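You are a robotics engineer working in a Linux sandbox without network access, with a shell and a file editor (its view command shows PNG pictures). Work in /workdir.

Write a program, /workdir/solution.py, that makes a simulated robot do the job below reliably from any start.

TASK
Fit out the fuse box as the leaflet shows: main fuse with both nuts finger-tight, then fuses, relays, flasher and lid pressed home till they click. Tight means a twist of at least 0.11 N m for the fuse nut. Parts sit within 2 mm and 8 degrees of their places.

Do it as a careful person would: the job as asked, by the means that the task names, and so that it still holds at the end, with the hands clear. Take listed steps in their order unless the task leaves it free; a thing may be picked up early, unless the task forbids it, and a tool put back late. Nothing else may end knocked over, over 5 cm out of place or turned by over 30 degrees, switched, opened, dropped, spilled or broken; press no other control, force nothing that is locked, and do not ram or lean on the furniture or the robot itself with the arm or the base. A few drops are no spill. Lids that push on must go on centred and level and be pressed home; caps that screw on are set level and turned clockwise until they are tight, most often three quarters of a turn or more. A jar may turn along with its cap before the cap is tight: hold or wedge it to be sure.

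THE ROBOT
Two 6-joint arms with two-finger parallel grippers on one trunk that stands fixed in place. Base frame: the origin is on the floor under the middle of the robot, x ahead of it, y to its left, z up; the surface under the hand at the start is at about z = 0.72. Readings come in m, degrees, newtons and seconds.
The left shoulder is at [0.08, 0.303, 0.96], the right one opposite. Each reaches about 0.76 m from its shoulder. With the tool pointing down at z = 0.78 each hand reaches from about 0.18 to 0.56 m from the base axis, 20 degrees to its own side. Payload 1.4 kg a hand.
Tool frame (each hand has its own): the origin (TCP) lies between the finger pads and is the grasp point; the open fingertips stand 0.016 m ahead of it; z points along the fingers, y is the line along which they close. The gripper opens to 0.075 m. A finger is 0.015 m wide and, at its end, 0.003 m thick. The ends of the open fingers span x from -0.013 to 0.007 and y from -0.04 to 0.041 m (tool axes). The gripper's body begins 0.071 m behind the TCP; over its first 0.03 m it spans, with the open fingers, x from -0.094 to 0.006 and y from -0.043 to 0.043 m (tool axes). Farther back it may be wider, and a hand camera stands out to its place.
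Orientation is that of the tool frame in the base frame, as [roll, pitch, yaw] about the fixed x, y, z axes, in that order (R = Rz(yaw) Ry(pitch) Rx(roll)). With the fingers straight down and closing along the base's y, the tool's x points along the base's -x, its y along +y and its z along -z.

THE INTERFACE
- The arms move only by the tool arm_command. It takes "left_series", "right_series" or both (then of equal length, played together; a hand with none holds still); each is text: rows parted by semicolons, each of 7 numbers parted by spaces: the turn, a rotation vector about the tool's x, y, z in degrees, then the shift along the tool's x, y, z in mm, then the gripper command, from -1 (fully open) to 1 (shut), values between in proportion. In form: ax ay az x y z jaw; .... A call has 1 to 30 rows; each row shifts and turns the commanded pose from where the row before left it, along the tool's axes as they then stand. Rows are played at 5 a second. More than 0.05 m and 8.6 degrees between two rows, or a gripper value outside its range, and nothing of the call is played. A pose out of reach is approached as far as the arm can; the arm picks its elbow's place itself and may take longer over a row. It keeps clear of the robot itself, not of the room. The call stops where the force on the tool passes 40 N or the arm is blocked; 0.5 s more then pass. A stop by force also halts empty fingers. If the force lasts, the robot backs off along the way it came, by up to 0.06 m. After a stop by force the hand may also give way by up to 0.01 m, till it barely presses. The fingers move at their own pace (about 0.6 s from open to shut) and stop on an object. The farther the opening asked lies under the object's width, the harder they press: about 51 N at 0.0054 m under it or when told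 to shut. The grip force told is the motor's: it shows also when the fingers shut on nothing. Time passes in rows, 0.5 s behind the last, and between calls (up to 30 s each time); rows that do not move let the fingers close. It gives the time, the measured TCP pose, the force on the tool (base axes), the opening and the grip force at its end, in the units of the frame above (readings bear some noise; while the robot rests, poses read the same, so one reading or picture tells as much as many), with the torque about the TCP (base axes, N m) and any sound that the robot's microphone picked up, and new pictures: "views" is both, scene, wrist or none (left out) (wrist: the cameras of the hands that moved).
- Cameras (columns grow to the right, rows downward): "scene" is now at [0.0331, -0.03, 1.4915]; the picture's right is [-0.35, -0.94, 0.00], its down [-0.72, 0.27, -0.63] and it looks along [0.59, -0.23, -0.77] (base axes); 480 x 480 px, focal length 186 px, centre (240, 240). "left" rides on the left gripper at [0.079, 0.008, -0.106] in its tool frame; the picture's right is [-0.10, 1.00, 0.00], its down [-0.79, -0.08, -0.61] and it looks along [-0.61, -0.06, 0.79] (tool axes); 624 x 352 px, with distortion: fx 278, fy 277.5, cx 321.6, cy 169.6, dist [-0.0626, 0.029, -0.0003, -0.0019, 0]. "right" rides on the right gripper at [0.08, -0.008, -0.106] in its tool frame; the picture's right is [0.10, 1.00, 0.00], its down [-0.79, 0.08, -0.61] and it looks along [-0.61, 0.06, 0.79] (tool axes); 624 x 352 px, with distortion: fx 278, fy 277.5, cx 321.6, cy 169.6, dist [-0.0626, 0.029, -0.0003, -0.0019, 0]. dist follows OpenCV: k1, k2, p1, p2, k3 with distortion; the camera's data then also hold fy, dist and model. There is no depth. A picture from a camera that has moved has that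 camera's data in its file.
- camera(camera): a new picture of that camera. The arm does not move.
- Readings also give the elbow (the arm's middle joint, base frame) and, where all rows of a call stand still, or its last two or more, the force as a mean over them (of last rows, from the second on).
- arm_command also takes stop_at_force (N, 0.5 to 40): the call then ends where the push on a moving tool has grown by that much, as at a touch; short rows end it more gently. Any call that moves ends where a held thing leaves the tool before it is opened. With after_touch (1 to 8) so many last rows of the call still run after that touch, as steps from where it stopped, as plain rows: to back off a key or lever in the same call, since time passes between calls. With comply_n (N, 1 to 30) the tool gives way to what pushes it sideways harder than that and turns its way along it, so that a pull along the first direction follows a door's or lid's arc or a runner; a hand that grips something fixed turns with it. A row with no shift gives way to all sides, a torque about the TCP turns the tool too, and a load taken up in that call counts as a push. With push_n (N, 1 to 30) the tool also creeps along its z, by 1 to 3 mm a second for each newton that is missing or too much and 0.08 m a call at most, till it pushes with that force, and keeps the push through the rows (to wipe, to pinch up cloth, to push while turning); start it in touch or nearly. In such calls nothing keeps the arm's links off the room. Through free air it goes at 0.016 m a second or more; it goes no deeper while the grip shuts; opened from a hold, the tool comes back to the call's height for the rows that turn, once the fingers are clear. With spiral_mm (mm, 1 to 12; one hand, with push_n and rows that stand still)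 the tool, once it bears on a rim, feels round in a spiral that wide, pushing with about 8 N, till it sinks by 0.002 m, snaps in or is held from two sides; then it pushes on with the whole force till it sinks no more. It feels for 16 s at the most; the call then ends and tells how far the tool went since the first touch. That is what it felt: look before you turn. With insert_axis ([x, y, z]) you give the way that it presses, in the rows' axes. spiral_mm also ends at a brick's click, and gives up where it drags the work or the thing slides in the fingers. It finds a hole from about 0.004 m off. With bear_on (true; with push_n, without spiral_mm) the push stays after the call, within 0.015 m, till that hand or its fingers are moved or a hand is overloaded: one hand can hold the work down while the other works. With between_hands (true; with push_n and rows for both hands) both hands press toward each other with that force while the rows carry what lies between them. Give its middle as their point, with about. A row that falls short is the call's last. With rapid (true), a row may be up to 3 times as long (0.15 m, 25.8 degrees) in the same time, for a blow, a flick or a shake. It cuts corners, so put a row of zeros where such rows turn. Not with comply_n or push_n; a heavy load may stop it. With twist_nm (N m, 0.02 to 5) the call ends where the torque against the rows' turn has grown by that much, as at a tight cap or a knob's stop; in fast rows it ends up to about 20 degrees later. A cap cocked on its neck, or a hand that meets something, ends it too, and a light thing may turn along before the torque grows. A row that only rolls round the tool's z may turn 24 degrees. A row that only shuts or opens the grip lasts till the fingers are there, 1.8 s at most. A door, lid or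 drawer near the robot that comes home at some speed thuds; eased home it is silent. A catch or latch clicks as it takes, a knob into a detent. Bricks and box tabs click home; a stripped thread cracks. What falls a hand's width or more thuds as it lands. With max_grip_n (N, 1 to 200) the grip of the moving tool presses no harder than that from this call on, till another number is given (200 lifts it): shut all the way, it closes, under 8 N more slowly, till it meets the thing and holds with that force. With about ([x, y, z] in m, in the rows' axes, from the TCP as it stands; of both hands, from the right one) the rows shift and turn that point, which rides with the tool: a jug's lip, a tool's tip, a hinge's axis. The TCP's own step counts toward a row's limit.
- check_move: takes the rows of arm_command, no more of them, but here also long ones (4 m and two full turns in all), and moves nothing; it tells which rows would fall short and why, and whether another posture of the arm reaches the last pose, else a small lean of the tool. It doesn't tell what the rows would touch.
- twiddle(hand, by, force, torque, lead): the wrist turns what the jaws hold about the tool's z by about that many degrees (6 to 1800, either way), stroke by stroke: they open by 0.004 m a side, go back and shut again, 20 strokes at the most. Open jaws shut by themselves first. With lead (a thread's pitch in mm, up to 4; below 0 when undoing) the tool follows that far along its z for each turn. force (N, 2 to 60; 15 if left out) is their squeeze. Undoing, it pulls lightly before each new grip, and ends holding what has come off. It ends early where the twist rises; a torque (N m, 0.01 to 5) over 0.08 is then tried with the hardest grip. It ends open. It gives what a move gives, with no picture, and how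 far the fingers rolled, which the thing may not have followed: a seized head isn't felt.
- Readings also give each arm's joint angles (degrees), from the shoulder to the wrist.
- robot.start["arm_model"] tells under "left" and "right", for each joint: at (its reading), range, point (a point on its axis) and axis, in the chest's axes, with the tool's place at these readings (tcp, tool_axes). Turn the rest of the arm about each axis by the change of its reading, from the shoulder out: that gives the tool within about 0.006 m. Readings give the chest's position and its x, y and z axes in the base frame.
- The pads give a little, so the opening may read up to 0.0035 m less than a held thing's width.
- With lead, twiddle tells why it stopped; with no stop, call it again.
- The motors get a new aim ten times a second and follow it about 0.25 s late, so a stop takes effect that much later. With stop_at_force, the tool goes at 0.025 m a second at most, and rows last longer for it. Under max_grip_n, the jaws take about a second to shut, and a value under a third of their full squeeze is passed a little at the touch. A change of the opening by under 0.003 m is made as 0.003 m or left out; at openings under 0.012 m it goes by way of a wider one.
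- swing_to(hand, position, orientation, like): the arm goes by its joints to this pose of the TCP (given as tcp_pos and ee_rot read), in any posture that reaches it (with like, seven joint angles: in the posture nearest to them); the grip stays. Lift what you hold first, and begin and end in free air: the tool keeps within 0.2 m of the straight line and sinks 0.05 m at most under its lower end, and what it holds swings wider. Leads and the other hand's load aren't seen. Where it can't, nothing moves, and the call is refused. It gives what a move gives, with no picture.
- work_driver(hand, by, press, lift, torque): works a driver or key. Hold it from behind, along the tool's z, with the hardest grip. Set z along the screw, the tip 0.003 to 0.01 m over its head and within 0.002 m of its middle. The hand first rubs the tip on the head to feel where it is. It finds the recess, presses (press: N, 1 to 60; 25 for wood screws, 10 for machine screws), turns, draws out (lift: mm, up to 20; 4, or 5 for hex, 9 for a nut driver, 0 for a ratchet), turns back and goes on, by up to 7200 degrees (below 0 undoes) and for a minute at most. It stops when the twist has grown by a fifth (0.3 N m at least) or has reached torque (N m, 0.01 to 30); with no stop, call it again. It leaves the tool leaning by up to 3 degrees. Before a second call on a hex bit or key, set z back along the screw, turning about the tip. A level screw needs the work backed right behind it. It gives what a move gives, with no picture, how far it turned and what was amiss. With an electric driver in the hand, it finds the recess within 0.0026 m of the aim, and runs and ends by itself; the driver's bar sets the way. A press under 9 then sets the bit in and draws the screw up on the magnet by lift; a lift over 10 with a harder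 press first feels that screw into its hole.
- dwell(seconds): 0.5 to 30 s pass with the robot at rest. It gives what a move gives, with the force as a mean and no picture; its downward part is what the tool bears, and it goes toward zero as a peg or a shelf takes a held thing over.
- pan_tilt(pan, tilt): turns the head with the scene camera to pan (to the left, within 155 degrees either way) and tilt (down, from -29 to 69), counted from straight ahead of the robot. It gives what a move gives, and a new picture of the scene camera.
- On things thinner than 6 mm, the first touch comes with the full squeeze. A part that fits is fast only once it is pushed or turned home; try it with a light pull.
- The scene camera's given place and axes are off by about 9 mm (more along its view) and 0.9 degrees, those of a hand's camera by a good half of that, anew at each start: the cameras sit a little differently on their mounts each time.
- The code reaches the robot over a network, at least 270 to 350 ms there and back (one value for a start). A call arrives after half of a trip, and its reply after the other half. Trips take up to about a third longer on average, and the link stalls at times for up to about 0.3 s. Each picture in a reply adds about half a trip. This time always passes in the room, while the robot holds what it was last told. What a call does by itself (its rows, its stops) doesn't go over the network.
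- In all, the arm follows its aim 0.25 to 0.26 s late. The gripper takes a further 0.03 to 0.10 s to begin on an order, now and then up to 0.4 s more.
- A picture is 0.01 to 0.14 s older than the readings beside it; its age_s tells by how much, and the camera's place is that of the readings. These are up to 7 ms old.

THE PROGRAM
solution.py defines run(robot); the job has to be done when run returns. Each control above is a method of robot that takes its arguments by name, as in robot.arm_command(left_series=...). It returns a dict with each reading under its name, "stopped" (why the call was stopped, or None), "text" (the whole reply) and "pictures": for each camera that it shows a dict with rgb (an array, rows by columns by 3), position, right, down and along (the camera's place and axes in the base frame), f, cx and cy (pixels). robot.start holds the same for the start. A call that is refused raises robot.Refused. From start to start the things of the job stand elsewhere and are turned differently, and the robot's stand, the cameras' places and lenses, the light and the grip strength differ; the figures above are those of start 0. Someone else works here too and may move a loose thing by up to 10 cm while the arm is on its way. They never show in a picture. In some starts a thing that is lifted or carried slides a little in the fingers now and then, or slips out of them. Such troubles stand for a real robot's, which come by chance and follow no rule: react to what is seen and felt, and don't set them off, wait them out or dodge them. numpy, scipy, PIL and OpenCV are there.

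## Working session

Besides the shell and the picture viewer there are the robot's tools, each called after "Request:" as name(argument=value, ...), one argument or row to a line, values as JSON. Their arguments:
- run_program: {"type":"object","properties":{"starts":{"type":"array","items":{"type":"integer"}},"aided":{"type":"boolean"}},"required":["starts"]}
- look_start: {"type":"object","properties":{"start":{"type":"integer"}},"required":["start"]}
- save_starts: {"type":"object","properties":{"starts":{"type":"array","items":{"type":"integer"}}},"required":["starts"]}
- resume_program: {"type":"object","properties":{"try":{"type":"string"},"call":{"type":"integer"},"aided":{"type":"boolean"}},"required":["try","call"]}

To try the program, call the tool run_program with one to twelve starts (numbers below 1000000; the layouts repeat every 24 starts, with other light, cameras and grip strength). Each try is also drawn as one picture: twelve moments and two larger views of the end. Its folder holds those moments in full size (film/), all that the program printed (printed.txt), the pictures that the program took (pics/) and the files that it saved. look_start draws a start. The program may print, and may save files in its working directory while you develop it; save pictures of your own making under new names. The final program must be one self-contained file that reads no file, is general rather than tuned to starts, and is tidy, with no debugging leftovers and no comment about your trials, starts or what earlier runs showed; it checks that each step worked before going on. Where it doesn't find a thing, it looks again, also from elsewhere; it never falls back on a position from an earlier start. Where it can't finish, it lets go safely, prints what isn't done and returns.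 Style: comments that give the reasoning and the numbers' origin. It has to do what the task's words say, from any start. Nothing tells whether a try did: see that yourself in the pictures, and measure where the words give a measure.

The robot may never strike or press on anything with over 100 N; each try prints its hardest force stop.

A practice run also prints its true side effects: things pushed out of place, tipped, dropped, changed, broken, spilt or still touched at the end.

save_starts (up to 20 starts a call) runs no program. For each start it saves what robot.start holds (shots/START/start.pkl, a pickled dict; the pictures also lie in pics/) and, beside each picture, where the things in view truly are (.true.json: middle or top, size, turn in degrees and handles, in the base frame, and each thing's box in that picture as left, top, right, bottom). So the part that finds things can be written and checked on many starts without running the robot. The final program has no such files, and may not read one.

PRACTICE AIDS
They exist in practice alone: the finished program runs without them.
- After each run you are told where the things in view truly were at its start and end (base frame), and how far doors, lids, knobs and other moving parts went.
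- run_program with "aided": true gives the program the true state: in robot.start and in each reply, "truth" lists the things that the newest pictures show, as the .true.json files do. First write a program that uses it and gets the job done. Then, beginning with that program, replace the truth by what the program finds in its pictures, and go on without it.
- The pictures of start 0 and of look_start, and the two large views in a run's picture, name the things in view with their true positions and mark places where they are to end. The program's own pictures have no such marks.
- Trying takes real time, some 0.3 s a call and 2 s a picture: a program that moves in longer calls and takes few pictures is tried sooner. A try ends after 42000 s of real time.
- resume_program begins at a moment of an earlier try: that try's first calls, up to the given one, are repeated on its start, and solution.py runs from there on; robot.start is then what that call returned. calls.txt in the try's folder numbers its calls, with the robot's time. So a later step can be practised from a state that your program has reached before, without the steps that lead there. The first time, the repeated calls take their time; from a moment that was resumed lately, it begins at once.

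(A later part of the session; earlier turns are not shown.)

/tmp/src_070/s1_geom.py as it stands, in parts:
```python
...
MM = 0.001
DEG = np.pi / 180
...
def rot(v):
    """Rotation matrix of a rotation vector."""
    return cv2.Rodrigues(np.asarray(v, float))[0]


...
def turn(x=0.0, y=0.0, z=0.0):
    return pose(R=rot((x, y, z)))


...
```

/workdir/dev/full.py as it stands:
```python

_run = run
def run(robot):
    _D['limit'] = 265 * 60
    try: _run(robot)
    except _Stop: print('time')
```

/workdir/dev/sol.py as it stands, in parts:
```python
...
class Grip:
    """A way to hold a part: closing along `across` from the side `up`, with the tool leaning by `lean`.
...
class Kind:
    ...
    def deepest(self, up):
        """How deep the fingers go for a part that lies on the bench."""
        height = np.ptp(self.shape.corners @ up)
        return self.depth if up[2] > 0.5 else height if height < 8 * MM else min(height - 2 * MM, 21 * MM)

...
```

```bash
cd /workdir; cat src/s8_work.py; sed -n 1,200p src/s7_plan.py
```

```text
# ---------------------------------------------------------------- handling

DRAG_PUSH = 2.0         # N; keeps the fingers from riding over a part that they drag
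PRY_PUSH = 10.0         # N; with the block's own 4 N, it outweighs the lever's 0.45 N m
AWKWARD = 5.0           # a grip that costs more than this is a last resort


class Handler(Planner):
    def shut(self, hand, kind, width):
        """Closes the fingers; tells whether they hold a part of this kind by this width."""
        hand.jaw = 1.0
        hand.play([hand.command] * 3)
        log('shut', hand.side, hand.opening, '%.4f' % width)  #DBG
        return width - kind.give < hand.opening < width + 2 * MM

    def lower(self, hand, T, within=0.5 * MM):
        """Brings the fingers down until they or their load touch, at about the pose T."""
        way = hand.lever((0, 0, TIP))[1]
        hand.dip(2 * MM + hand.settle(pose(way / way[2] * 2 * MM) @ T, within=within, weight=0.4), 1.2)

    def withdraw(self, hand, distance=0.04):
        """Straight up at first, to get clear of the neighbours; a stretched arm has to draw in as well."""
        path = hand.arc(hand.q + np.array([0, -6, 6, 0, 0, 0]) * DEG)        # at worst: the shoulder up, the elbow in
        for rise in np.array([0, 0.15, 0.4]) * distance * (hand.tool()[0, 3] > UNDER_PLATE):
            corner = shift(z=rise) @ hand.tool()
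            with contextlib.suppress(Trouble):
                path = hand.line(corner) + hand.line(backed(corner, distance - rise), start=hand.solve(corner))
        hand.follow(path)

    def back_away(self, hand):
        """Draws the fingers out from between those of the other hand: 50 mm, or as far as the arm can."""
        q = hand.postures(hand.tool() @ poses(np.outer([1, 2, 3, 4], -12.5 * MM * Z), np.eye(3)), STRETCHED - 4 * DEG, DEG)
        hand.follow(q[~np.isnan(q[:, 0])])

    def check_place(self, hand, part, G, read):
        if part.T[0, 3] < UNDER_PLATE - 0.02 or part.T[2, 3] > self.bench + 0.06:
            return        # the camera would see only the plate, or the lid's dark handle against the dark box
        view, before = self.look(hand), part.T
        if (not self.locate(part, view, read) or self.block_astray(view)) and np.linalg.norm(before[:3, 3] - part.doubted) > 0.015:
            part.doubted = before[:3, 3]        # if it is found here again, it was only glare
            raise Trouble("the %s or the block is not where it was" % part.name)
        if np.isnan(hand.postures(part.T @ G, STRETCHED)[0]) and np.linalg.norm(between(before, part.T)[3:]) < 20 * DEG:
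            part.T = pose(part.T[:3, 3], before[:3, :3])        # the arm cannot follow this turn, but the fingers will undo it

    def approach(self, hand, part, G):
        """Brings the hand to 35 mm from the pose G in the part's frame, and makes sure that the part is there."""
        self.travel(hand, hand.solve(backed(part.T @ G, 0.035)))
        self.check_place(hand, part, G, True)

    def close_in(self, hand, part, G):
        """A move ends some millimetres off, so the fingers are set right before they pass the part's top."""
        depth = apply(part.T, part.kind.body.corners)[:, 2].max() - apply(part.T @ G, PAD)[:, 2].min()
        above = backed(part.T @ G, np.clip(depth + 5 * MM, 8 * MM, 30 * MM))
        hand.go(above)
        hand.settle(above, within=1.5 * MM, tries=12)
        self.check_place(hand, part, G, False)
        near = backed(part.T @ G, 4 * MM)
        for last in (False, False, True) if depth > 8 * MM else ():
            hand.go(near, 5 * MM)
            if last or hand.force[2] < 2.5 or hand.tool()[2, 3] < near[2, 3] + 2 * MM:
                break
            log('STOOD', hand.force, (hand.tool() - near)[:3, 3] / MM)  #DBG
            hand.go(shift(z=8 * MM) @ hand.tool(), learn=False)        # a finger stands on the part, and would tip it over
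            hand.settle(backed(part.T @ G, depth + 3 * MM), within=1.5 * MM, tries=12)

    def drag(self, part, hand, path, move):
        log('DRAG', part.name, hand.side, move / MM, hand.solve(path[0]) / DEG, np.arccos(-path[:, 2, 2]) / DEG, part.T[:3, 3] / MM)  #DBG
        hand.set_opening(0.0)
        start = part.T
        self.approach(hand, part, inv(start) @ path[0])
        T, end = pose((part.T - start)[:3, 3]) @ path        # how it is turned does not matter
        hand.go(backed(T, 12 * MM))
        hand.settle(backed(T, 10 * MM), within=1.5 * MM)
        hand.settle(T, within=1.2 * MM)
        hand.follow(hand.line(end, 4 * MM), learn=False, push=DRAG_PUSH)
        log('dragged', hand.force); shot(hand.view(), [(part.kind.shape, pose(move) @ part.T)], 'dragged', size=150)  #DBG
        part.T = pose(move) @ part.T
        self.withdraw(hand)
        self.search_again(part)
        log('MOVED', None if part.T is None else (part.T - start)[:3, 3] / MM)  #DBG

    def pick(self, hand, part, grip, opening, twist=0.0, anyhow=False):
        """Lifts a part, unless it lies otherwise than it seemed.  Returns whether it is held as planned.
        If `anyhow`, another hold will do as well."""
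        log('PICK', part.name, hand.side, grip.up, grip.G[:3, 1], '%.0f %.0f' % (grip.lean / DEG, twist / DEG), '%.4f %.4f' % (grip.depth, opening))  #DBG
        hand.set_opening(opening)
        G = pose(R=rot(grip.up * twist)) @ grip.G
        expected = part.T @ G
        self.approach(hand, part, G)
        if part.kind.name == "flasher" and abs(grip.up[2]) < 0.5:        # it may have rolled, which does not matter to the grip
            roll = turn(z=heading(part.kind.up(part.T)) - heading(grip.up))
            G, grip = roll @ G, Grip(part.kind, roll[:3, :3] @ grip.up, roll[:3, :3] @ grip.G[:3, 1], grip.lean, grip.depth, grip.out)
        if (np.abs(between(expected, part.T @ G)) > np.array([15, 15, 15, 30, 30, 30]) * U6).any():
            log('OTHERWISE')  #DBG
            return False
        self.close_in(hand, part, G)
        if grip.touch:
            self.lower(hand, part.T @ G)
        else:
            hand.settle(part.T @ G, weight=0.7)
        planned = self.shut(hand, part.kind, grip.width)
        if not (planned or anyhow and part.kind.thinnest < hand.opening < opening - 2 * MM):
            hand.set_opening(opening)
            raise Trouble("the fingers missed the " + part.name)
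        grasp = inv(hand.tool()) @ part.T @ pose(R=rot(grip.up * twist))
        hand.load, hand.grip, part.source, part.doubted = part, inv(grip.G), part.T, np.inf
        hand.grip[:3, :3] = rot(rotvec(grasp[:3, :3] @ hand.grip[:3, :3].T) * Y) @ hand.grip[:3, :3]        # the pads square the rest
        hand.grip[0, 3] = grasp[0, 3]
        if not grip.touch:
            hand.grip[2, 3] = grasp[2, 3]
        if self.plugged(part):
            self.pry(hand)
        self.withdraw(hand)
        hand.check_load()
        return planned

    def pry(self, hand):
        """The block would come up with a part that is plugged into it.  So the fingers rock on their tips,
        which levers the part out and holds the block down."""
        T = hand.tool()
        side = np.sign(apply(inv(T), self.block[:3, 3])[1])
        pivot = np.array([0, side * (hand.opening / 2 + 3 * MM), TIP])
        for angle in range(0, 57, 8):        # its pins are 6.5 mm long, and the nearer begins 5.3 mm from the pivot
            hand.press(T @ pose(pivot) @ turn(x=side * angle * DEG) @ pose(-pivot), pivot, -PRY_PUSH * UP, onward=angle > 0)
            log('pry', between(T, hand.tool()) / U6, hand.force, hand.moment, hand.opening); hand.view()  #DBG
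        hand.ease()
        rocked = hand.tool()
        hand.go(shift(z=0.025) @ rocked)
        view = self.look(hand)
        self.paint(view)
        if self.block_astray(view):
            hand.go(rocked)
            hand.load = None
            raise Trouble("the block came up as well")

    def lay(self, hand, P):
        part, T = hand.load, P @ inv(hand.grip)
        log('LAY', part.name, P[:3, 3], part.kind.up(P))  #DBG
        part.shunned.append(P[:3, 3])        # unless it gets there
        self.travel(hand, hand.solve(shift(z=0.03) @ T))
        hand.go(shift(z=4 * MM) @ T)
        hand.check_load()
        self.lower(hand, T, 1.2 * MM)
        part.shunned.pop()
        part.T = pose((hand.tool() @ hand.grip - P)[:3, 3] * (1, 1, 0)) @ P
        hand.set_opening(hand.opening + 0.012)
        hand.load = None
        self.withdraw(hand)

    def hand_over(self, giver, fitting):
        taker, part = self.other(giver), giver.load
        P, grip = self.meeting(giver, taker, fitting)
        if P is None:
            raise Trouble("no handover was found for the " + part.name)
        log('MEET', P[:3, 3], (P @ inv(giver.grip))[:3, 2], (P @ grip.G)[:3, 2], grip.G[:3, 1], '%.0f' % (grip.lean / DEG))  #DBG
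        self.in_hand(giver, P @ inv(giver.grip))
        taker.set_opening(grip.width + 0.01)
        P = giver.tool() @ giver.grip
        self.travel(taker, taker.solve(P @ grip.G @ shift(z=-0.05)), alone=False)
        taker.go(P @ grip.G @ shift(z=-0.02))
        taker.settle(P @ grip.G @ shift(z=-0.02), within=1.5 * MM)
        view = self.look(taker)
        Q = self.trace_held(part.kind, P, [view], 4, 1)
        printed = read_print(part.kind, Q, [view])
        if np.linalg.norm(between(Q, printed)[3:]) < 30 * DEG:
            Q = printed
        elif part.kind.name == "flasher" or not part.reread:        # if it is found as before, it was only glare
            giver.grip, part.reread = inv(giver.tool()) @ printed, True
            raise Trouble("the %s may be held the wrong way round" % part.name)
        taker.go(Q @ grip.G @ shift(z=-3 * MM))
        taker.settle(Q @ grip.G)
        if not self.shut(taker, part.kind, grip.width):
            taker.set_opening(grip.width + 0.01)
            raise Trouble("the %s hand missed the %s" % (taker.side, part.name))
        giver.set_opening(giver.opening + 0.012)
        taker.play([taker.command])
        taker.load, taker.grip, giver.load = part, inv(grip.G), None
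        taker.grip[[0, 2], 3] = (inv(taker.tool()) @ Q)[[0, 2], 3]
        self.back_away(giver)
        taker.check_load()
        return taker

    def move(self, part, fetches, fitting):
        """Lifts a part to a better place.  A leaning grip can turn it from a face that is of no use."""
        options, useless = [], not self.ways(part, part.kind.up(part.T), fitting)
        for hand in self.hands:
            own = [option for option in fetches if option[1] is hand]
            for cost, _, grip, twist, opening in own[:4] + [option for option in own[4:] if useless and abs(option[2].lean) > 35 * DEG][:4]:
                options.append((cost + self.staging(part, hand, grip.G, fitting)[0], hand, grip, opening, twist))
        cost, hand, grip, opening, twist = min(options, key=lambda option: option[0])
        if cost == np.inf:
            raise Trouble("there is no place for the " + part.name)
        planned = self.pick(hand, part, grip, opening, twist, anyhow=True)
        if hand.load is not None:
            self.put_down(hand, fitting)
            if not planned or twist or part.T[2, :3] @ grip.up < 0.97:        # it may have turned or toppled
                self.search_again(part)

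    def improve(self, part, fitting, limit):
        """Makes a part easier to take.  It is dragged if the best grip costs more than `limit`; if it
        cannot be got at, its neighbour has to make way, or the fingers squeeze in beside a fixture."""
        fetches = self.fetches(part)
        dragging = None if fetches and fetches[0][0] < limit else self.dragging(part, 0.5)
        if dragging is not None:
            return self.drag(part, *dragging)
        if fetches:
            return self.move(part, fetches, fitting)
        gaps = {other: np.linalg.norm(apply(other.T, other.kind.shape.edges[0]) - part.T[:3, 3], axis=1).min()
                for other in self.parts if other is not part and other.T is not None and not other.fitted}
        for other in sorted(gaps, key=gaps.get):
            if gaps[other] < 0.1 and self.fetches(other):
                return self.move(other, self.fetches(other), self.fitting_grips(other))
        fetches = self.fetches(part, 3 * MM)
        if fetches:
            return self.move(part, fetches, fitting)
        dragging = self.dragging(part, np.inf)
        if dragging is None:
            raise Trouble("no grip can lift the " + part.name)
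        self.drag(part, *dragging)

    def stand_up(self, hand, fitting):
        """Sets a nut that has been lifted from its side down on its free end."""
        part = hand.load
        hand.grip = hand.grip @ turn(x=np.pi * (hand.grip[0, 2] > 0))
        part.T = pose(part.T[:3, 3])
        self.put_down(hand, fitting)
        self.search_again(part)

    def bring(self, part):
        """Gets the part into a hand that can fit it."""
        fallen = part.kind.name == "lid" and part.source is not None        # it may lie aslant, and is too large to move about much
        for slack, limit in [(1.7 if fallen else 0.7, AWKWARD)] * 3 + [(2.0, np.inf)] * 3:
            fitting = self.fitting_grips(part, slack)
            if not fitting:
                raise Trouble("no grip can fit the " + part.name)
            way = self.direct(part, fitting)
            if way is None:
                self.improve(part, fitting, limit)
                continue
            hand, grip, opening = way
            if not self.pick(hand, part, grip, opening):
                continue
            if grip.up[2] > 0.5:
                return hand
            if not part.kind.flat:
                return self.hand_over(hand, self.fitting_grips(part, slack + 0.5))
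            self.stand_up(hand, fitting)
        raise Trouble("the %s could not be brought to its seat" % part.name)

    def put_down(self, hand, fitting):
        P = self.staging(hand.load, hand, inv(hand.grip), fitting)[1]
        if P is None and not hand.load.kind.flat:
            raise Trouble("there is no place for the " + hand.load.name)
        self.lay(hand, hand.load.source if P is None else P)


# ---------------------------------------------------------------- planning
# Most parts lie on their side, and no one grip both lifts them and fits them.  So one hand picks the
# part with its head sticking out, and the other takes it by the head.  A part that lies badly for
# this is first moved to a better place.

RELEASE = 5 * MM        # the fingers open by this much to let go of a fitted part
THREAD = 7.5 * MM       # a nut that rests on its stud is this far above its seat: six turns of an M8 thread
PITCH = 1.25 * MM
NUT_OPENING = 19 * MM   # 2 mm a side beyond its corners
NUT_LIFT = 10 * MM      # the fingers turn back this much higher


def backed(T, distance):
    """Tool poses drawn back, half upward and half along the fingers.  Under the plate there is no room to rise."""
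    way = UP * (T[..., 0, 3:] > UNDER_PLATE) - T[..., :3, 2]
    return poses(T[..., :3, 3] + distance * way / np.linalg.norm(way, axis=-1, keepdims=True), T[..., :3, :3])


def strain(hand, q):
    """A cost for postures near the joints' limits or with a straight elbow; NaN when out of reach.
    The elbow's steps scatter by 0.25 degrees at a bend of 60, by 0.7 at 35 and by 1.5 at 25."""
    margin = np.minimum(q - hand.limits[:, 0], hand.limits[:, 1] - q).min(-1)
    return np.clip(1 - margin / (20 * DEG), 0, None) + np.clip((44 * DEG / q[..., 2]) ** 3 - 0.4, 0, None)


def gripper_gap(A, a, B, b):
    """The room between two grippers at the poses A and B with the openings a and b, fingertips aside."""
    (ours, our_radii), (theirs, their_radii) = gripper_points(round(a, 3)), gripper_points(round(b, 3))
    ours, our_radii = apply(inv(B) @ A, ours[our_radii > 0]), our_radii[our_radii > 0]
    return min((cKDTree(theirs[their_radii == r]).query(ours, distance_upper_bound=0.15)[0] - our_radii).min() - r
               for r in np.unique(their_radii)[1:])


@functools.lru_cache(maxsize=1)
def meeting_places():
    """Random poses low over the bench between the arms, among which a handover is sought."""
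    places = np.random.default_rng(0).uniform([0.26, -0.12, 0.79], [0.40, 0.12, 0.89], (20000, 3))
    return poses(places, Rotation.random(len(places), random_state=0).as_matrix())


class Planner(Finder):
    def seating(self, hand, part, G, width):
        """The best of the part's equal seats for a hand that holds it by G: cost, pose in the box frame."""
        seats = part.seat @ part.kind.turns
        lift = shift(z=THREAD * (part.kind.name == "nut"))      # a nut is gripped anew as it goes down
        T = self.box @ seats @ G
        cost = strain(hand, hand.postures(T, STRETCHED + 6 * DEG)) + strain(hand, hand.postures(shift(z=part.kind.hover) @ T, STRETCHED))
        cost += 0.3 * (1 + T[:, :3, 0] @ self.box[:3, 0])        # from the front the camera sees most marks
        for k in np.argsort(cost)[:(cost < 9).sum()]:
            if self.room(hand, lift @ T[k], width + RELEASE, [part])[0] > 0.5 * MM:
                return cost[k], seats[k]
        return np.inf, None

    def fitting_grips(self, part, slack=0.7):
        """The hands and grips that can fit the part, from the best to those that cost `slack` more."""
        wide = 1.2 if part.kind.name == "blade" else 0.5        # held by its edges, a blade tips in the fingers
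        options = [(self.seating(hand, part, grip.G, grip.width)[0] + abs(grip.lean) / (25 * DEG) + wide * (grip.width > 19 * MM), hand, grip)
                   for hand in self.hands for grip in part.kind.top_grips]
        options.sort(key=lambda option: option[0])
        return [option for option in options if option[0] < min(options[0][0] + slack, np.inf)]

    def ways(self, part, up, fitting):
        """The hands and grips that can start the part to its seat when it lies with `up` upward."""
        if up[2] > 0.5:
            return fitting
        if part.kind.name == "nut":
            return [(fitting[0][0], hand, grip) for hand in self.hands for grip in part.kind.righting_grips(up)]
        ways = []
        for grip in () if part.kind.flat else part.kind.offering_grips(up):
            for hand in self.hands:
                costs = (cost for cost, taker, top in fitting
                         if taker is not hand and gripper_gap(grip.G, grip.width + 0.012, top.G, top.width + 0.01) > 8 * MM)
                ways += [(cost + abs(grip.lean) / (40 * DEG), hand, grip) for cost in itertools.islice(costs, 1)]
        return ways

    def grasp_cost(self, hand, part, T, grip, elbow=BENT, graze=0.0):
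        """Cost of closing the fingers at the pose T, and the opening to come with.  They may `graze` things by so much."""
        cost = strain(hand, hand.postures(T, elbow)) + 0 * strain(hand, hand.postures(backed(T, 0.035), STRETCHED))
        way, best = np.array([backed(T, d) for d in (1.5 * MM, 8 * MM, 20 * MM, 35 * MM)]), (np.inf, None)
        for extra, spare in (0.0, 16 * MM), (0.4, 10 * MM), (1.0, 6 * MM):
            if cost + extra < min(best[0], 9):
                opening = min(grip.width + spare, FULL_OPENING)
                room = self.room(hand, way, opening, [part] if part.kind.name != "lid" else [], floor=False).min()
                if room > 0.5 * MM - graze and self.room(hand, way[0], opening, [part])[0] > -graze:
                    best = min(best, (cost + extra + max(0, 1.5 - room / (2.5 * MM), 1.5 - room / (0.6 * MM)), opening))
        return best

    def plugged(self, part):
        """Whether the part stands in one of the block's slots."""
        over = np.abs(apply(inv(self.block), part.T[:3, 3])) < BLOCK.corners.max(0) + 0.015
        return part.kind.name == "blade" and part.T[2, 2] > 0.5 and over[:2].all()

    def direct(self, part, fitting):
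        """A hand, grip and opening with which the part can go from where it lies to its seat."""
        options = [(cost + extra, hand, grip, opening) for cost, hand, grip in self.ways(part, part.kind.up(part.T), fitting)
                   for extra, opening in [self.grasp_cost(hand, part, part.T @ grip.G, grip)] if extra < 2.5]
        return min(options, key=lambda option: option[0])[1:] if options and not self.plugged(part) else None

    def fetches(self, part, graze=0.0):
        """Hands, grips, twists and openings that can lift the part, best first.  Where no grip is in
        reach, the fingers come twisted against the part and turn it as they close."""
        up, options = part.kind.up(part.T), []
        grips = part.kind.prying_grips() if self.plugged(part) else part.kind.any_grips(up, (0, -3, 3, -6, 6) if graze else (0,))
        for twists in ([0], [-12, 12], [-25, 25], [-38, 38]):
            for hand, grip, twist in itertools.product(self.hands, grips, np.array(twists) * DEG):
                T = part.T @ pose(R=rot(up * twist)) @ grip.G
                extra, opening = self.grasp_cost(hand, part, T, grip, STRETCHED, graze)
                if extra < 9:
                    options.append((extra + grip.cost + abs(twist) / (15 * DEG), hand, grip, twist, opening))
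            if options:
                return sorted(options, key=lambda option: option[0])
        return []

    def prospects(self, part, T):
        """About how hard the part would be to lift at each of the poses T.  Where no grip will do, it is
        still better off nearer to an arm."""
        best = np.full(len(T), 8.0)
        for hand, grip in itertools.product(self.hands, part.kind.any_grips(part.kind.up(part.T))):
            cost = strain(hand, hand.postures(T @ grip.G, STRETCHED)) + grip.cost
            some = np.flatnonzero(cost < best)
            some = some[self.room(hand, backed(T[some] @ grip.G, 1.5 * MM), min(grip.width + 16 * MM, FULL_OPENING), [part]) > 0]
            best[some] = cost[some]
        reach = np.min([np.linalg.norm((T[:, :3, 3] - hand.shoulder)[:, :2], axis=1) for hand in self.hands], 0)
        return best + np.clip([reach - 0.61, 0.28 - T[:, 0, 3]], 0, None).sum(0) / 0.015

    def dragging(self, part, detour):
        """How the fingertips can drag a part toward where it is easier to lift: the hand, the tool's first and
        last pose, and the part's shift.  None if they cannot.  On the way it may be worse off by `detour`."""
        angle, length = np.meshgrid(np.arange(0, 360, 15) * DEG, np.r_[0:0.1:0.005, 0.1:0.24:0.015], indexing="ij")
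        moves = np.stack([np.cos(angle), np.sin(angle), 0 * angle], -1) * length[..., None]
        T, skin = poses(part.T[:3, 3] + moves, part.T[:3, :3]), part.kind.shape.edges[0, ::2].astype(np.float32)
        room = np.array([clearances(line, skin, 0 * skin[:, 0], self.solids([part])) for line in T])
        cost = np.clip(0.02 - room, 0, None) / 0.008 + length / 0.06
        cost[np.cumsum(room < min(room[0, 0], 3 * MM) - 1 * MM, 1) > 0] = np.inf
        cost[cost < np.inf] += self.prospects(part, T[cost < np.inf])
        best, cost = (np.inf, None), cost - cost[0, 0]
        for i, hand in itertools.product(np.argsort(cost[:, 2:].min(1))[:14], self.hands):
            # The later ways need less reach.  What is left of a long drag is planned anew.
            for longest, depth, gap, risk in (0.1, 5.5 * MM, 2.5 * MM, 0), (0.04, 5.5 * MM, 2.5 * MM, 1.5), (0.06, 3 * MM, 0, 3):
                after, k = cost[i, 2:].min(), min(2 + cost[i, 2:].argmin(), round(longest / 0.005))
                if after < -0.3 and cost[i, k] < detour and after + risk < best[0]:
                    extra, path = self.raking(hand, part, moves[i, k], depth, gap)
                    if after + risk + extra < best[0]:
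                        best = after + risk + extra, (hand, path, moves[i, k])
        return best[1]

    def raking(self, hand, part, move, depth, gap):
        """Cost, and first and last pose, of the shut fingers as they drag a part by `move`.  They come
        down `gap` behind it and `depth` below its top; the part trails them by some 5 mm."""
        way, across, skin = unit(move), np.cross(UP, unit(move)), apply(part.T, part.kind.opaque.edges[0])
        depth = min(np.ptp(skin[:, 2]) - 1 * MM, depth)
        height = skin[:, 2].max() - depth
        lean, roll, side = combinations(np.arange(-60, 79, 2) * DEG, np.arange(-90, 91, 15) * DEG, np.array([-30, -15, 0, 15, 30]) * DEG)
        R = attitudes(heading(part.T[:3, 3] - hand.shoulder) * (lean > 0), lean, roll, side)
        points, radii = gripper_points(0.0)
        tips = points[(radii == 0) & (points[:, 2] > 0)] @ R.transpose(0, 2, 1).astype(np.float32)
        bottom = tips[..., 2].min(1)
        ahead = np.where(tips[..., 2] < bottom[:, None] + depth, tips @ way, -1)
        bearing = np.where(ahead > ahead.max(1, keepdims=True) - 3 * MM, tips @ across, np.nan)
        left, right = np.nanmax(bearing, 1), np.nanmin(bearing, 1)
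        behind = (skin[skin[:, 2] > height] @ way).min() - gap - ahead.max(1)
        T = poses(np.c_[behind, part.T[:3, 3] @ across - (left + right) / 2, height - bottom] @ [way, across, UP], R)
        cost = 0.5 * strain(hand, hand.postures(T, STRETCHED)) + 0 * strain(hand, hand.postures(backed(T, 0.035), STRETCHED))
        cost += np.clip(2 - (left - right) / (6 * MM), 0, None) + 1 + R[:, 2, 2]        # from a narrow edge it slips aside
        fine = np.argsort(cost)[:min(600, (cost < 99).sum())]
        for first in range(0, len(fine), 16):
            some = fine[first:first + 16]
            for i, radius in itertools.product(some[self.room(hand, T[some], 0.0, [part]) > 0][:6], (np.inf, 0.15)):
                tip, shifts = apply(T[i], (0, 0, TIP)), np.outer((0.25, 0.5, 0.75, 1.0), move + 5 * MM * way)
                path = np.array([pose(tip + d, rot(np.cross(d, UP) / radius)) @ pose(-tip) @ T[i] for d in shifts])        # or it swings from the wrist
                passed = np.array([*path, backed(T[i], 0.035)])
                if not np.isnan(hand.postures(passed, STRETCHED - 2 * DEG)).any() and self.room(hand, passed, 0.0, [part]).min() > -0.5 * MM:
                    return cost[i], np.array([T[i], path[-1]])
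        return np.inf, None

    def from_edge(self, points):
        """How far the points are behind the bench's front edge."""
        return apply(inv(self.box), points)[..., 0] - BENCH.corners[:, 0].min()

    def bare(self, points, without=()):
        """How far around each point the bench is free of things."""
        points = points * (1, 1, 0) + (self.bench + 4 * MM) * UP
        return np.min([np.linalg.norm((np.abs(apply(inv(S), points)) - half).clip(0), axis=1) for S, half in self.solids(without)], 0)

    def free_places(self, part):
        """Places on the bench with room for the part and the fingers, and a cost for each."""
        places = grid(np.arange(0.26, 0.56, 0.02), np.arange(-0.34, 0.35, 0.02), self.bench).reshape(-1, 3)
        radius = np.linalg.norm(part.kind.shape.corners[:, :2], axis=1).max() if part.kind.flat else part.kind.shape.high[2] * 2
        room = self.bare(places, [part]) - radius
        cost = np.clip(1 - room / 0.04, 0, None) * 2 + np.linalg.norm(places[:, :2] - (0.32, 0), axis=1) * 3
        cost += sum(8.0 * (np.linalg.norm(places - place, axis=1) < 0.05) for place in part.shunned)
        keep = np.flatnonzero((room > (-0.03 if part.kind.name == "lid" else 0.008)) & (self.from_edge(places) > 0.6 * radius + 0.03))
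        keep = keep[np.argsort(cost[keep])[:70]]
        return places[keep], cost[keep]

    def staging(self, part, hand, G, fitting):
        """Where a hand that holds the part by G best lays it down: cost and pose.
```

```bash
cd /workdir; tools/ed dev/full.py <<'E'
sub('s3k', '''        """Grips that leave one end free, and lean so far that the hand can stand it on that end."""
        return [Grip(self, up, sign * np.cross(Z, up), -40 * DEG, self.deepest(up), 1 * MM) for sign in (-1, 1)]''',
'''        """Grips that leave one end free to stand it on.  They lean as far as the gripper's body allows."""
        return [Grip(self, up, sign * np.cross(Z, up), -30 * DEG, self.deepest(up), 1 * MM) for sign in (-1, 1)]''')
sub('s8', '''        """Sets a nut that has been lifted from its side down on its free end."""
        part = hand.load
        hand.grip = hand.grip @ turn(x=np.pi * (hand.grip[0, 2] > 0))
''', '''        """Sets a nut that has been lifted from its side down on its free end; it tips the last 15 degrees by itself."""
        part = hand.load
        hand.grip[:3, :3] = rot(-15 * DEG * Y) @ hand.grip[:3, :3] @ rot(np.pi * X * (hand.grip[0, 2] > 0))
''')
E
cat src/s1_geom.py src/s3_box.py src/s4_cal.py
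```

```text
import contextlib
import copy
import functools
import itertools

import cv2
import numpy as np
from scipy.optimize import least_squares
from scipy.spatial import ConvexHull, cKDTree
from scipy.spatial.transform import Rotation

cv2.setNumThreads(1)
MM = 0.001
DEG = np.pi / 180
UP = np.array([0.0, 0.0, 1.0])
U6 = np.repeat([MM, DEG], 3)        # units of three shifts and three turns


class Trouble(Exception):
    """A step did not work out; the caller looks again and tries anew."""


class Lost(Trouble):
    """A part is nowhere on the bench."""


# ---------------------------------------------------------------- geometry
# A pose is a 4 x 4 matrix.  Lengths are in metres, angles in radians.

def unit(v):
    return np.asarray(v, float) / np.linalg.norm(v)


def rot(v):
    """Rotation matrix of a rotation vector."""
    return cv2.Rodrigues(np.asarray(v, float))[0]


def rotvec(R):
    return Rotation.from_matrix(R).as_rotvec()


def pose(p=(0, 0, 0), R=None):
    T = np.eye(4)
    T[:3, 3] = p
    if R is not None:
        T[:3, :3] = R
    return T


def shift(x=0.0, y=0.0, z=0.0):
    return pose((x, y, z))


def turn(x=0.0, y=0.0, z=0.0):
    return pose(R=rot((x, y, z)))


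def inv(T):
    return pose(-T[:3, :3].T @ T[:3, 3], T[:3, :3].T)


def apply(T, points):
    return np.asarray(points, float) @ T[:3, :3].T + T[:3, 3]


def nudge(T, d):
    """T shifted by d[:3] and turned by d[3:], both along its own axes."""
    return T @ pose(d[:3], rot(d[3:]))


def between(A, B):
    """The six numbers that nudge A into B."""
    D = inv(A) @ B
    return np.r_[D[:3, 3], rotvec(D[:3, :3])]


def blend(A, B, s):
    return nudge(A, s * between(A, B))


def wrap(angle, period=2 * np.pi):
    return (angle + period / 2) % period - period / 2


def heading(v):
    return np.arctan2(v[1], v[0])


def poses(p, R):
    """A stack of poses."""
    T = np.zeros(np.broadcast_shapes(np.shape(p)[:-1], R.shape[:-2]) + (4, 4))
    T[..., :3, :3], T[..., :3, 3], T[..., 3, 3] = R, p, 1.0
    return T


def attitudes(yaw, lean=0.0, roll=0.0, side=0.0):
    """Tool orientations: fingers down, facing `yaw`, leaning forward by `lean` and to the left by
    `side`.  Without roll the camera is behind the fingers."""
    yaw, lean, roll, side = np.broadcast_arrays(yaw, lean, roll, side)
    R = Rotation.from_euler("ZYX", np.stack([yaw, -lean, side], -1))
    return (R * Rotation.from_euler("YZ", np.stack([np.full(roll.shape, np.pi), roll], -1))).as_matrix()


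def combinations(*values):
    """Every combination of the values, as one flat array for each argument."""
    return [a.ravel() for a in np.meshgrid(*values, indexing="ij")]


def cuboid(low, high):
    return np.array(list(itertools.product(*zip(low, high))), float)


def fill(corners, spacing):
    """Points on the faces of a body whose eight corners are ordered as those of `cuboid`."""
    corners = np.reshape(corners, (2, 2, 2, 3))
    shares = [np.linspace(0, 1, int(np.linalg.norm(np.diff(corners, axis=k), axis=-1).max() / spacing) + 2) for k in range(3)]
    a, b, c = combinations(*shares)
    skin = (a % 1) * (b % 1) * (c % 1) == 0
    return np.einsum("in,jn,kn,ijkd->nd", *[np.array([1 - s[skin], s[skin]]) for s in (a, b, c)], corners)


def grid(xs, ys, z=0.0):
    X, Y = np.meshgrid(xs, ys, indexing="ij")
    return np.stack([X, Y, np.full_like(X, z)], -1)


# ---------------------------------------------------------------- pictures

class View:
    """One picture and the pose of its camera (x right, y down, z along the view)."""

    def __init__(self, picture):
        self.rgb = np.ascontiguousarray(picture["rgb"])
        axes = np.array([picture["right"], picture["down"], picture["along"]], float).T
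        self.T = pose(picture["position"], Rotation.from_matrix(axes).as_matrix())
        self.K = np.array([[picture["f"], 0, picture["cx"]],
                           [0, picture.get("fy", picture["f"]), picture["cy"]], [0, 0, 1.0]])
        self.dist = np.array(picture.get("dist", np.zeros(5)), float)
        self.free = self.outside([])        # 0 where a gripper hides the scene

    @property
    def centre(self):
        return self.T[:3, 3]

    def pixels(self, P):
        """Pixels of points that are given in the camera's axes."""
        z = np.maximum(P[..., 2], 1e-4)
        x, y = P[..., 0] / z, P[..., 1] / z
        k1, k2, p1, p2, k3 = self.dist.tolist()
        (fx, _, cx), (_, fy, cy), _ = self.K.tolist()
        r = np.minimum(x * x + y * y, 4.0)
        g = 1 + r * (k1 + r * (k2 + r * k3))
        u = x * g + 2 * p1 * x * y + p2 * (r + 2 * x * x)
        v = y * g + p1 * (r + 2 * y * y) + 2 * p2 * x * y
        return np.stack([fx * u + cx, fy * v + cy], -1)

    def project(self, P):
        return self.pixels((np.asarray(P, float) - self.centre) @ self.T[:3, :3])

    def rays(self, uv):
        uv = np.asarray(uv, float)
        n = cv2.undistortPointsIter(uv.reshape(-1, 1, 2), self.K, self.dist, None, None, (3, 20, 1e-9))
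        n = n.reshape(uv.shape)
        return np.concatenate([n, np.ones_like(n[..., :1])], -1) @ self.T[:3, :3].T

    def on_level(self, uv, z):
        d = self.rays(uv)
        return self.centre + d * ((z - self.centre[2]) / d[..., 2])[..., None]

    def sample(self, uv, image=None, zero=0):
        """Interpolated values, less `zero`, at a two-dimensional array of pixels; 0 outside the picture."""
        uv = np.clip(uv, -1e4, 1e4).astype(np.float32)
        values = cv2.remap(self.rgb if image is None else image, uv[..., 0], uv[..., 1], cv2.INTER_LINEAR, borderValue=zero)
        return values.astype(np.float32) - zero

    def colour(self, uv, name):
        """How surely the pixels have a colour, from -1 to 1, once `classify` has worked that out."""
        return self.sample(uv, self.colours[name], 128) / 127

    def masked(self, mask):
        """A copy in which all outside the mask counts as unseen."""
        view = copy.copy(self)
        view.free = self.free * mask
        view.colours = {name: np.where(mask, image, np.uint8(128)) for name, image in self.colours.items()}
        return view

    def outside(self, bodies, margin=0):
        """A mask of the pixels that show none of the convex bodies, each given by its points."""
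        mask = np.ones(self.rgb.shape[:2], np.uint8)
        for points in bodies:
            P = (points - self.centre) @ self.T[:3, :3]
            P = P[P[:, 2] > 0.25 * np.linalg.norm(P, axis=1)]        # the rest is far out of the picture
            if len(P):
                hull = cv2.convexHull(self.pixels(P).round().astype(np.int32))
                cv2.fillConvexPoly(mask, hull, 0)
                cv2.polylines(mask, [hull], True, 0, max(1, 2 * margin))
        return mask


# ---------------------------------------------------------------- the fuse box
# Box frame: origin in the middle of the top, x to the back (the blade fuses are in front), y to the
# left.  All figures were measured on a mosaic of hand-camera pictures of the top.

BOX_HALF = np.array([67.5, 95.0]) * MM
BOX_HEIGHT = 28 * MM
# The white print: centre of brightness x, y, middle x, y, size x, y and amount of white (mm, mm2).
MARKS = np.array(
    [(23.97, 70.16, 23.5, 70.1, 10.8, 22.0, 105), (24.43, 23.09, 23.5, 23.1, 10.8, 21.2, 95),
     (24.17, -23.89, 23.5, -23.9, 10.8, 22.0, 107), (23.71, -70.47, 23.7, -69.7, 5.0, 27.3, 63),
     (-12.36, 74.46, -12.3, 74.3, 6.4, 14.2, 38), (-12.40, 36.23, -12.3, 36.3, 6.4, 14.4, 38),
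     (-16.34, -42.46, -16.3, -42.8, 5.8, 36.3, 106)]
    + [(x, y, -60.3, 70 - 20 * k, 6.6, 4.8 if white < 20 else 9.2, white) for k, (x, y, white) in enumerate(
        [(-60.48, 69.84, 27), (-60.44, 49.80, 27), (-60.36, 29.97, 29), (-60.43, 9.79, 27),
         (-60.29, -10.05, 30), (-60.37, -30.19, 29), (-60.21, -49.81, 17), (-60.32, -69.87, 30)])])
MARK_POINTS = np.c_[MARKS[:, :2] * MM, np.zeros(len(MARKS))]
STUDS = np.array([(0.5, -18.0, 0.0), (0.5, -68.0, 0.0)]) * MM
STUD_TOP = 19 * MM
CASE = brick((-68, -95.5, -28), (68, 95.5, 0), None)
LEDGE = brick((-72.5, -100, -12), (72.5, 100, -6), None)        # the lid rests on it
FLANGES = brick((-60, -119, -28), (60, 119, -24), None)
BOLTS = [prism(5.5, -24, -20, None, 8, at) for at in itertools.product((-45, 45), (-110, 110))]
POSTS = [prism(4, 0, STUD_TOP / MM, None, 8, stud[:2] / MM) for stud in STUDS]
# A wooden parts block lies beside the box.  Behind them stands the leaflet, leaning back by 36 degrees.
BLOCK = brick((-84, -104, -28), (84, 104, -12), None)
BLOCK_PLACE = shift(0.01, -0.255)
LEAFLET = brick((0, -210, 0), (60, 210, 330), None)
LEAFLET_LEAN = turn(y=36 * DEG)
NEIGHBOUR = brick((-100, 530, -28), (400, 1000, 50), None)        # the things of another job
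# The box is bolted to the bench, which stands in a corner of the room under a window sill.
BENCH = brick((-335, -620, -28), (440, 1000, 32), None)
WALLS = [brick((-900, -800, -30), (450, -620, 900), None), brick((-900, -800, 180), (-100, -565, 260), None)]


def sketch_box(xs, ys):
    """The box's top as a grey picture over a grid of the box frame."""
    P = grid(xs, ys)[..., :2]
    image = np.where((np.abs(P) < BOX_HALF).all(-1), 0.0, 0.35)
    for _, _, x, y, dx, dy, white in MARKS:
        image[(np.abs(P / MM - (x, y)) < (dx / 2, dy / 2)).all(-1)] = white / (dx * dy)
    return image.astype(np.float32)


def best_matches(image, draw, yaws, count=1, valid=None):
    """Correlates `image` with the templates draw(yaw); returns (score, yaw, row, column) peaks."""
    scores = []
    for yaw in yaws:
        template = draw(yaw)
        pad = [(n // 2, n // 2) for n in template.shape[:2]] + [(0, 0)] * (image.ndim - 2)
        scores.append(cv2.matchTemplate(np.pad(image, pad), template, cv2.TM_CCORR) / np.linalg.norm(template))
    scores, peaks = np.array(scores), []
    for _ in range(count):
        k, row, column = np.unravel_index(scores.argmax(), scores.shape)
        peaks.append((scores[k, row, column], yaws[k], row, column))
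        scores[:, max(0, row - 20):row + 20, max(0, column - 20):column + 20] = -np.inf
    return peaks


def box_candidates(view, bench):
    """Likely box poses in a head picture: a dark slab with the brown parts block on its right."""
    cell = 4 * MM
    xs, ys = np.arange(0.2, 0.9, cell), np.arange(-0.7, 0.7, cell)
    uv = view.project(grid(xs, ys, bench + 0.02))
    logs = np.log(view.sample(uv) + 8)
    planes = np.dstack([logs.mean(2), 2 * (logs[..., 0] - logs[..., 2])])
    planes -= np.median(planes[40:110, 90:260], axis=(0, 1))
    planes = np.clip(planes, -0.8, 0.8) * view.sample(uv, view.free)[..., None]

    def draw(yaw):
        P = np.abs(apply(turn(z=-yaw), grid(*[np.arange(-90, 91) * cell] * 2))[..., None, :2] - [(0, 0), (0.01, -0.255)])
        box, block = ((P[..., k, :] < half).all(-1) for k, half in enumerate((BOX_HALF, (0.084, 0.104))))
        around = (P[..., 0, :] < BOX_HALF + 0.04).all(-1) & ~box
        return (box[..., None] * [-1, -0.7] + around[..., None] * [0.6, 0.4] + block[..., None] * [0, 0.6]).astype(np.float32)

    peaks = best_matches(planes.astype(np.float32), draw, np.arange(-60, 61, 4) * DEG, 3)
    return [shift(xs[row], ys[column], bench + BOX_HEIGHT) @ turn(z=yaw) for _, yaw, row, column in peaks]


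def search_marks(view, box):
    """The box's pose as this view has it, searched up to 70 mm and 14 degrees around `box`."""
    cell = 1.5 * MM
    xs, ys = np.arange(-100, 101) * cell, np.arange(-120, 121) * cell
    best = None
    for rise in (-0.015, 0.0, 0.015):
        uv = view.project(apply(box, grid(xs, ys, rise)))
        grey, free = view.sample(uv).min(-1), view.sample(uv, view.free)
        ground = cv2.morphologyEx(cv2.GaussianBlur(grey, (0, 0), 0.7), cv2.MORPH_OPEN, np.ones((11, 11)))
        dark = ground < np.percentile(grey[60:140, 70:170], 30) * 1.5 + 5
        marks = cv2.GaussianBlur(np.clip((grey - ground) / (ground + 30), 0, 1.5) * dark * free, (0, 0), 1.5)
        top = cv2.GaussianBlur(sketch_box(xs[50:-50], ys[50:-50]) * (np.abs(grid(xs[50:-50], ys[50:-50])[..., :2]) < BOX_HALF).all(-1),
                               (0, 0), 1.5)
        top -= cv2.GaussianBlur(top, (0, 0), 6)
        middle = (top.shape[1] // 2, top.shape[0] // 2)
        peak = best_matches(marks, lambda yaw: cv2.warpAffine(top, cv2.getRotationMatrix2D(middle, yaw / DEG, 1), top.shape[::-1]),
                            np.arange(-14, 15, 2) * DEG)[0]
        if best is None or peak[0] > best[0]:
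            best = peak[0], box @ shift(xs[peak[2]], ys[peak[3]], rise) @ turn(z=peak[1])
    return best[1]


def measure_marks(view, box, free, margin):
    """Centres of brightness of the marks that lie in plain sight: their numbers and pixels.

    Blur does not move such a centre.  A mark that is partly covered shows too little or too much
    white, compared with the others, and is left out.
    """
    found = []
    for k, (_, _, x, y, dx, dy, white) in enumerate(MARKS):
        xs, ys = (c + np.arange(-n, n + 1) * 0.4 for c, n in ((x, int((dx / 2 + margin) / 0.4)), (y, int((dy / 2 + margin) / 0.4))))
        P = grid(xs * MM, ys * MM)
        uv = view.project(apply(box, P))
        if view.sample(uv, free).min() < 1:
            continue
        grey = view.sample(uv).min(-1)
        ground = np.percentile(np.r_[grey[0], grey[-1], grey[:, 0], grey[:, -1]], 40)
        weight = np.clip(grey - ground - 0.08 * (grey.max() - ground), 0, None)
        if grey.max() > 1.25 * ground + 8:
            centre = (P * weight[..., None]).sum((0, 1)) / weight.sum()
            found.append((k, weight.sum() / white, *view.project(apply(box, centre))))
    found = np.array(found).reshape(-1, 4)
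    if len(found):
        found = found[np.abs(np.log(found[:, 1] / np.median(found[:, 1]))) < 0.45]
    return found[:, 0].astype(int), found[:, 2:]


def sight_box(view, box, covers=(), loose=False):
    """The box's pose as this view has it, starting from `box`; None if too few marks fit.

    `covers` are convex bodies in the box frame that may hide marks.  With `loose` the start is
    taken to be rough in all six degrees of freedom; otherwise height and tilt are trusted more.
    """
    prior = np.array([20, 20, 20, 100, 100, 100] if loose else [4, 4, 1.0, 5, 5, 15]) * MM
    d = np.zeros(6)
    for margin in (4.0, 3.5, 3.0, 2.8, 2.8) if loose else (3.3, 2.8, 2.8):
        seen = nudge(box, d)
        free = view.free * view.outside([apply(seen, body) for body in [post.corners for post in POSTS] + list(covers)])
        marks, uv = measure_marks(view, seen, free, margin)
        if len(marks) < 3:
            return None
        fit = least_squares(lambda x: np.r_[(view.project(apply(nudge(box, x * prior), MARK_POINTS[marks])) - uv).ravel() / 0.3, x],
                            d / prior, loss="soft_l1", max_nfev=15)
        d = fit.x * prior
    good = np.linalg.norm(fit.fun[:-6].reshape(-1, 2), axis=1) < 2.5
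    view.marks = marks[good], uv[good]
    if good.sum() < max(7 if loose else 3, 0.6 * len(marks)):
        return None
    return nudge(box, d)


# ---------------------------------------------------------------- calibration
# The readings are some degrees and millimetres off, anew at each start.  Pictures of the box from a
# dozen postures give each joint's error, the camera's place on the gripper and the box's pose.

# Spread of the unknowns: those of `Hand.set_errors`; the box's x, y, z and yaw.
ARM_SPREAD = np.r_[np.array([0.5, 0.27, 0.27, 2.5, 1.5, 2]) * DEG, np.array([3, 3, 5]) * MM, [0.33 * DEG] * 3,
                   np.array([1.7, 2.5, 1.3]) * MM, np.array([0.25, 0.25, 1.5]) * DEG]
BOX_SPREAD = np.array([30 * MM, 30 * MM, 0.5 * MM, 6 * DEG])
PLAY = np.array([0.1, 0.04, 0.04, 0.06, 0.08, 0.08]) * DEG     # of each joint, unseen by its motor


def mark_errors(view, box, camera):
    view.T = camera
    return (view.project(apply(box, MARK_POINTS[view.marks[0]])) - view.marks[1]).ravel()


def whitener(hand, view, box):
    """Weights for a picture's mark errors: the joints' play moves all of its marks together."""
    errors = np.array([mark_errors(view, box, T @ hand.eye) for T in hand.tool(view.q + np.vstack([np.zeros(6), np.diag(PLAY)]))])
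    sway = errors[1:] - errors[0]
    return np.linalg.inv(np.linalg.cholesky(sway.T @ sway + 0.2 ** 2 * np.eye(sway.shape[1])))


def calibrate(hands, box, bench):
    """Fits the hands to their sightings of the box; returns the box."""
    hands = [hand for hand in hands if hand.sightings]
    weights = [[whitener(hand, view, box) for view in hand.sightings] for hand in hands]
    origin = shift(z=bench + BOX_HEIGHT - box[2, 3]) @ box

    def unpack(x):
        for hand, errors in zip(hands, x[4:].reshape(len(hands), -1)):
            hand.set_errors(errors * ARM_SPREAD)
        d = x[:4] * BOX_SPREAD
        return origin @ shift(*d[:3]) @ turn(z=d[3])

    def misfit(x):
        box, parts = unpack(x), [x]
        for hand, weight in zip(hands, weights):
            cameras = hand.tool([view.q for view in hand.sightings]) @ hand.eye
            parts += [W @ mark_errors(view, box, T) for view, W, T in zip(hand.sightings, weight, cameras)]
        return np.concatenate(parts)

    start = np.concatenate([np.zeros(4)] + [hand.errors / ARM_SPREAD for hand in hands])
    fit = least_squares(misfit, start, loss="soft_l1", f_scale=2.5, max_nfev=8, ftol=1e-3)
    box = unpack(fit.x)
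    for hand, weight in zip(hands, weights):        # glare can spoil a picture
        misfits = [np.mean((W @ mark_errors(view, box, hand.tool(view.q) @ hand.eye)) ** 2) for view, W in zip(hand.sightings, weight)]
        if len(misfits) > 9 and max(misfits) > 2:
            log('dropped', hand.side, np.array(misfits))  #DBG
            del hand.sightings[np.argmax(misfits)]
            return calibrate(hands, box, bench)
    for hand in hands: log('cal', hand.side, len(hand.sightings), hand.errors / np.repeat([DEG, MM, DEG, MM, DEG], [6, 3, 3, 3, 3]), box[:3, 3] / MM, '%.2f %.2f' % (heading(box[:, 0]) / DEG, fit.fun.std()))  #DBG
    return box
```

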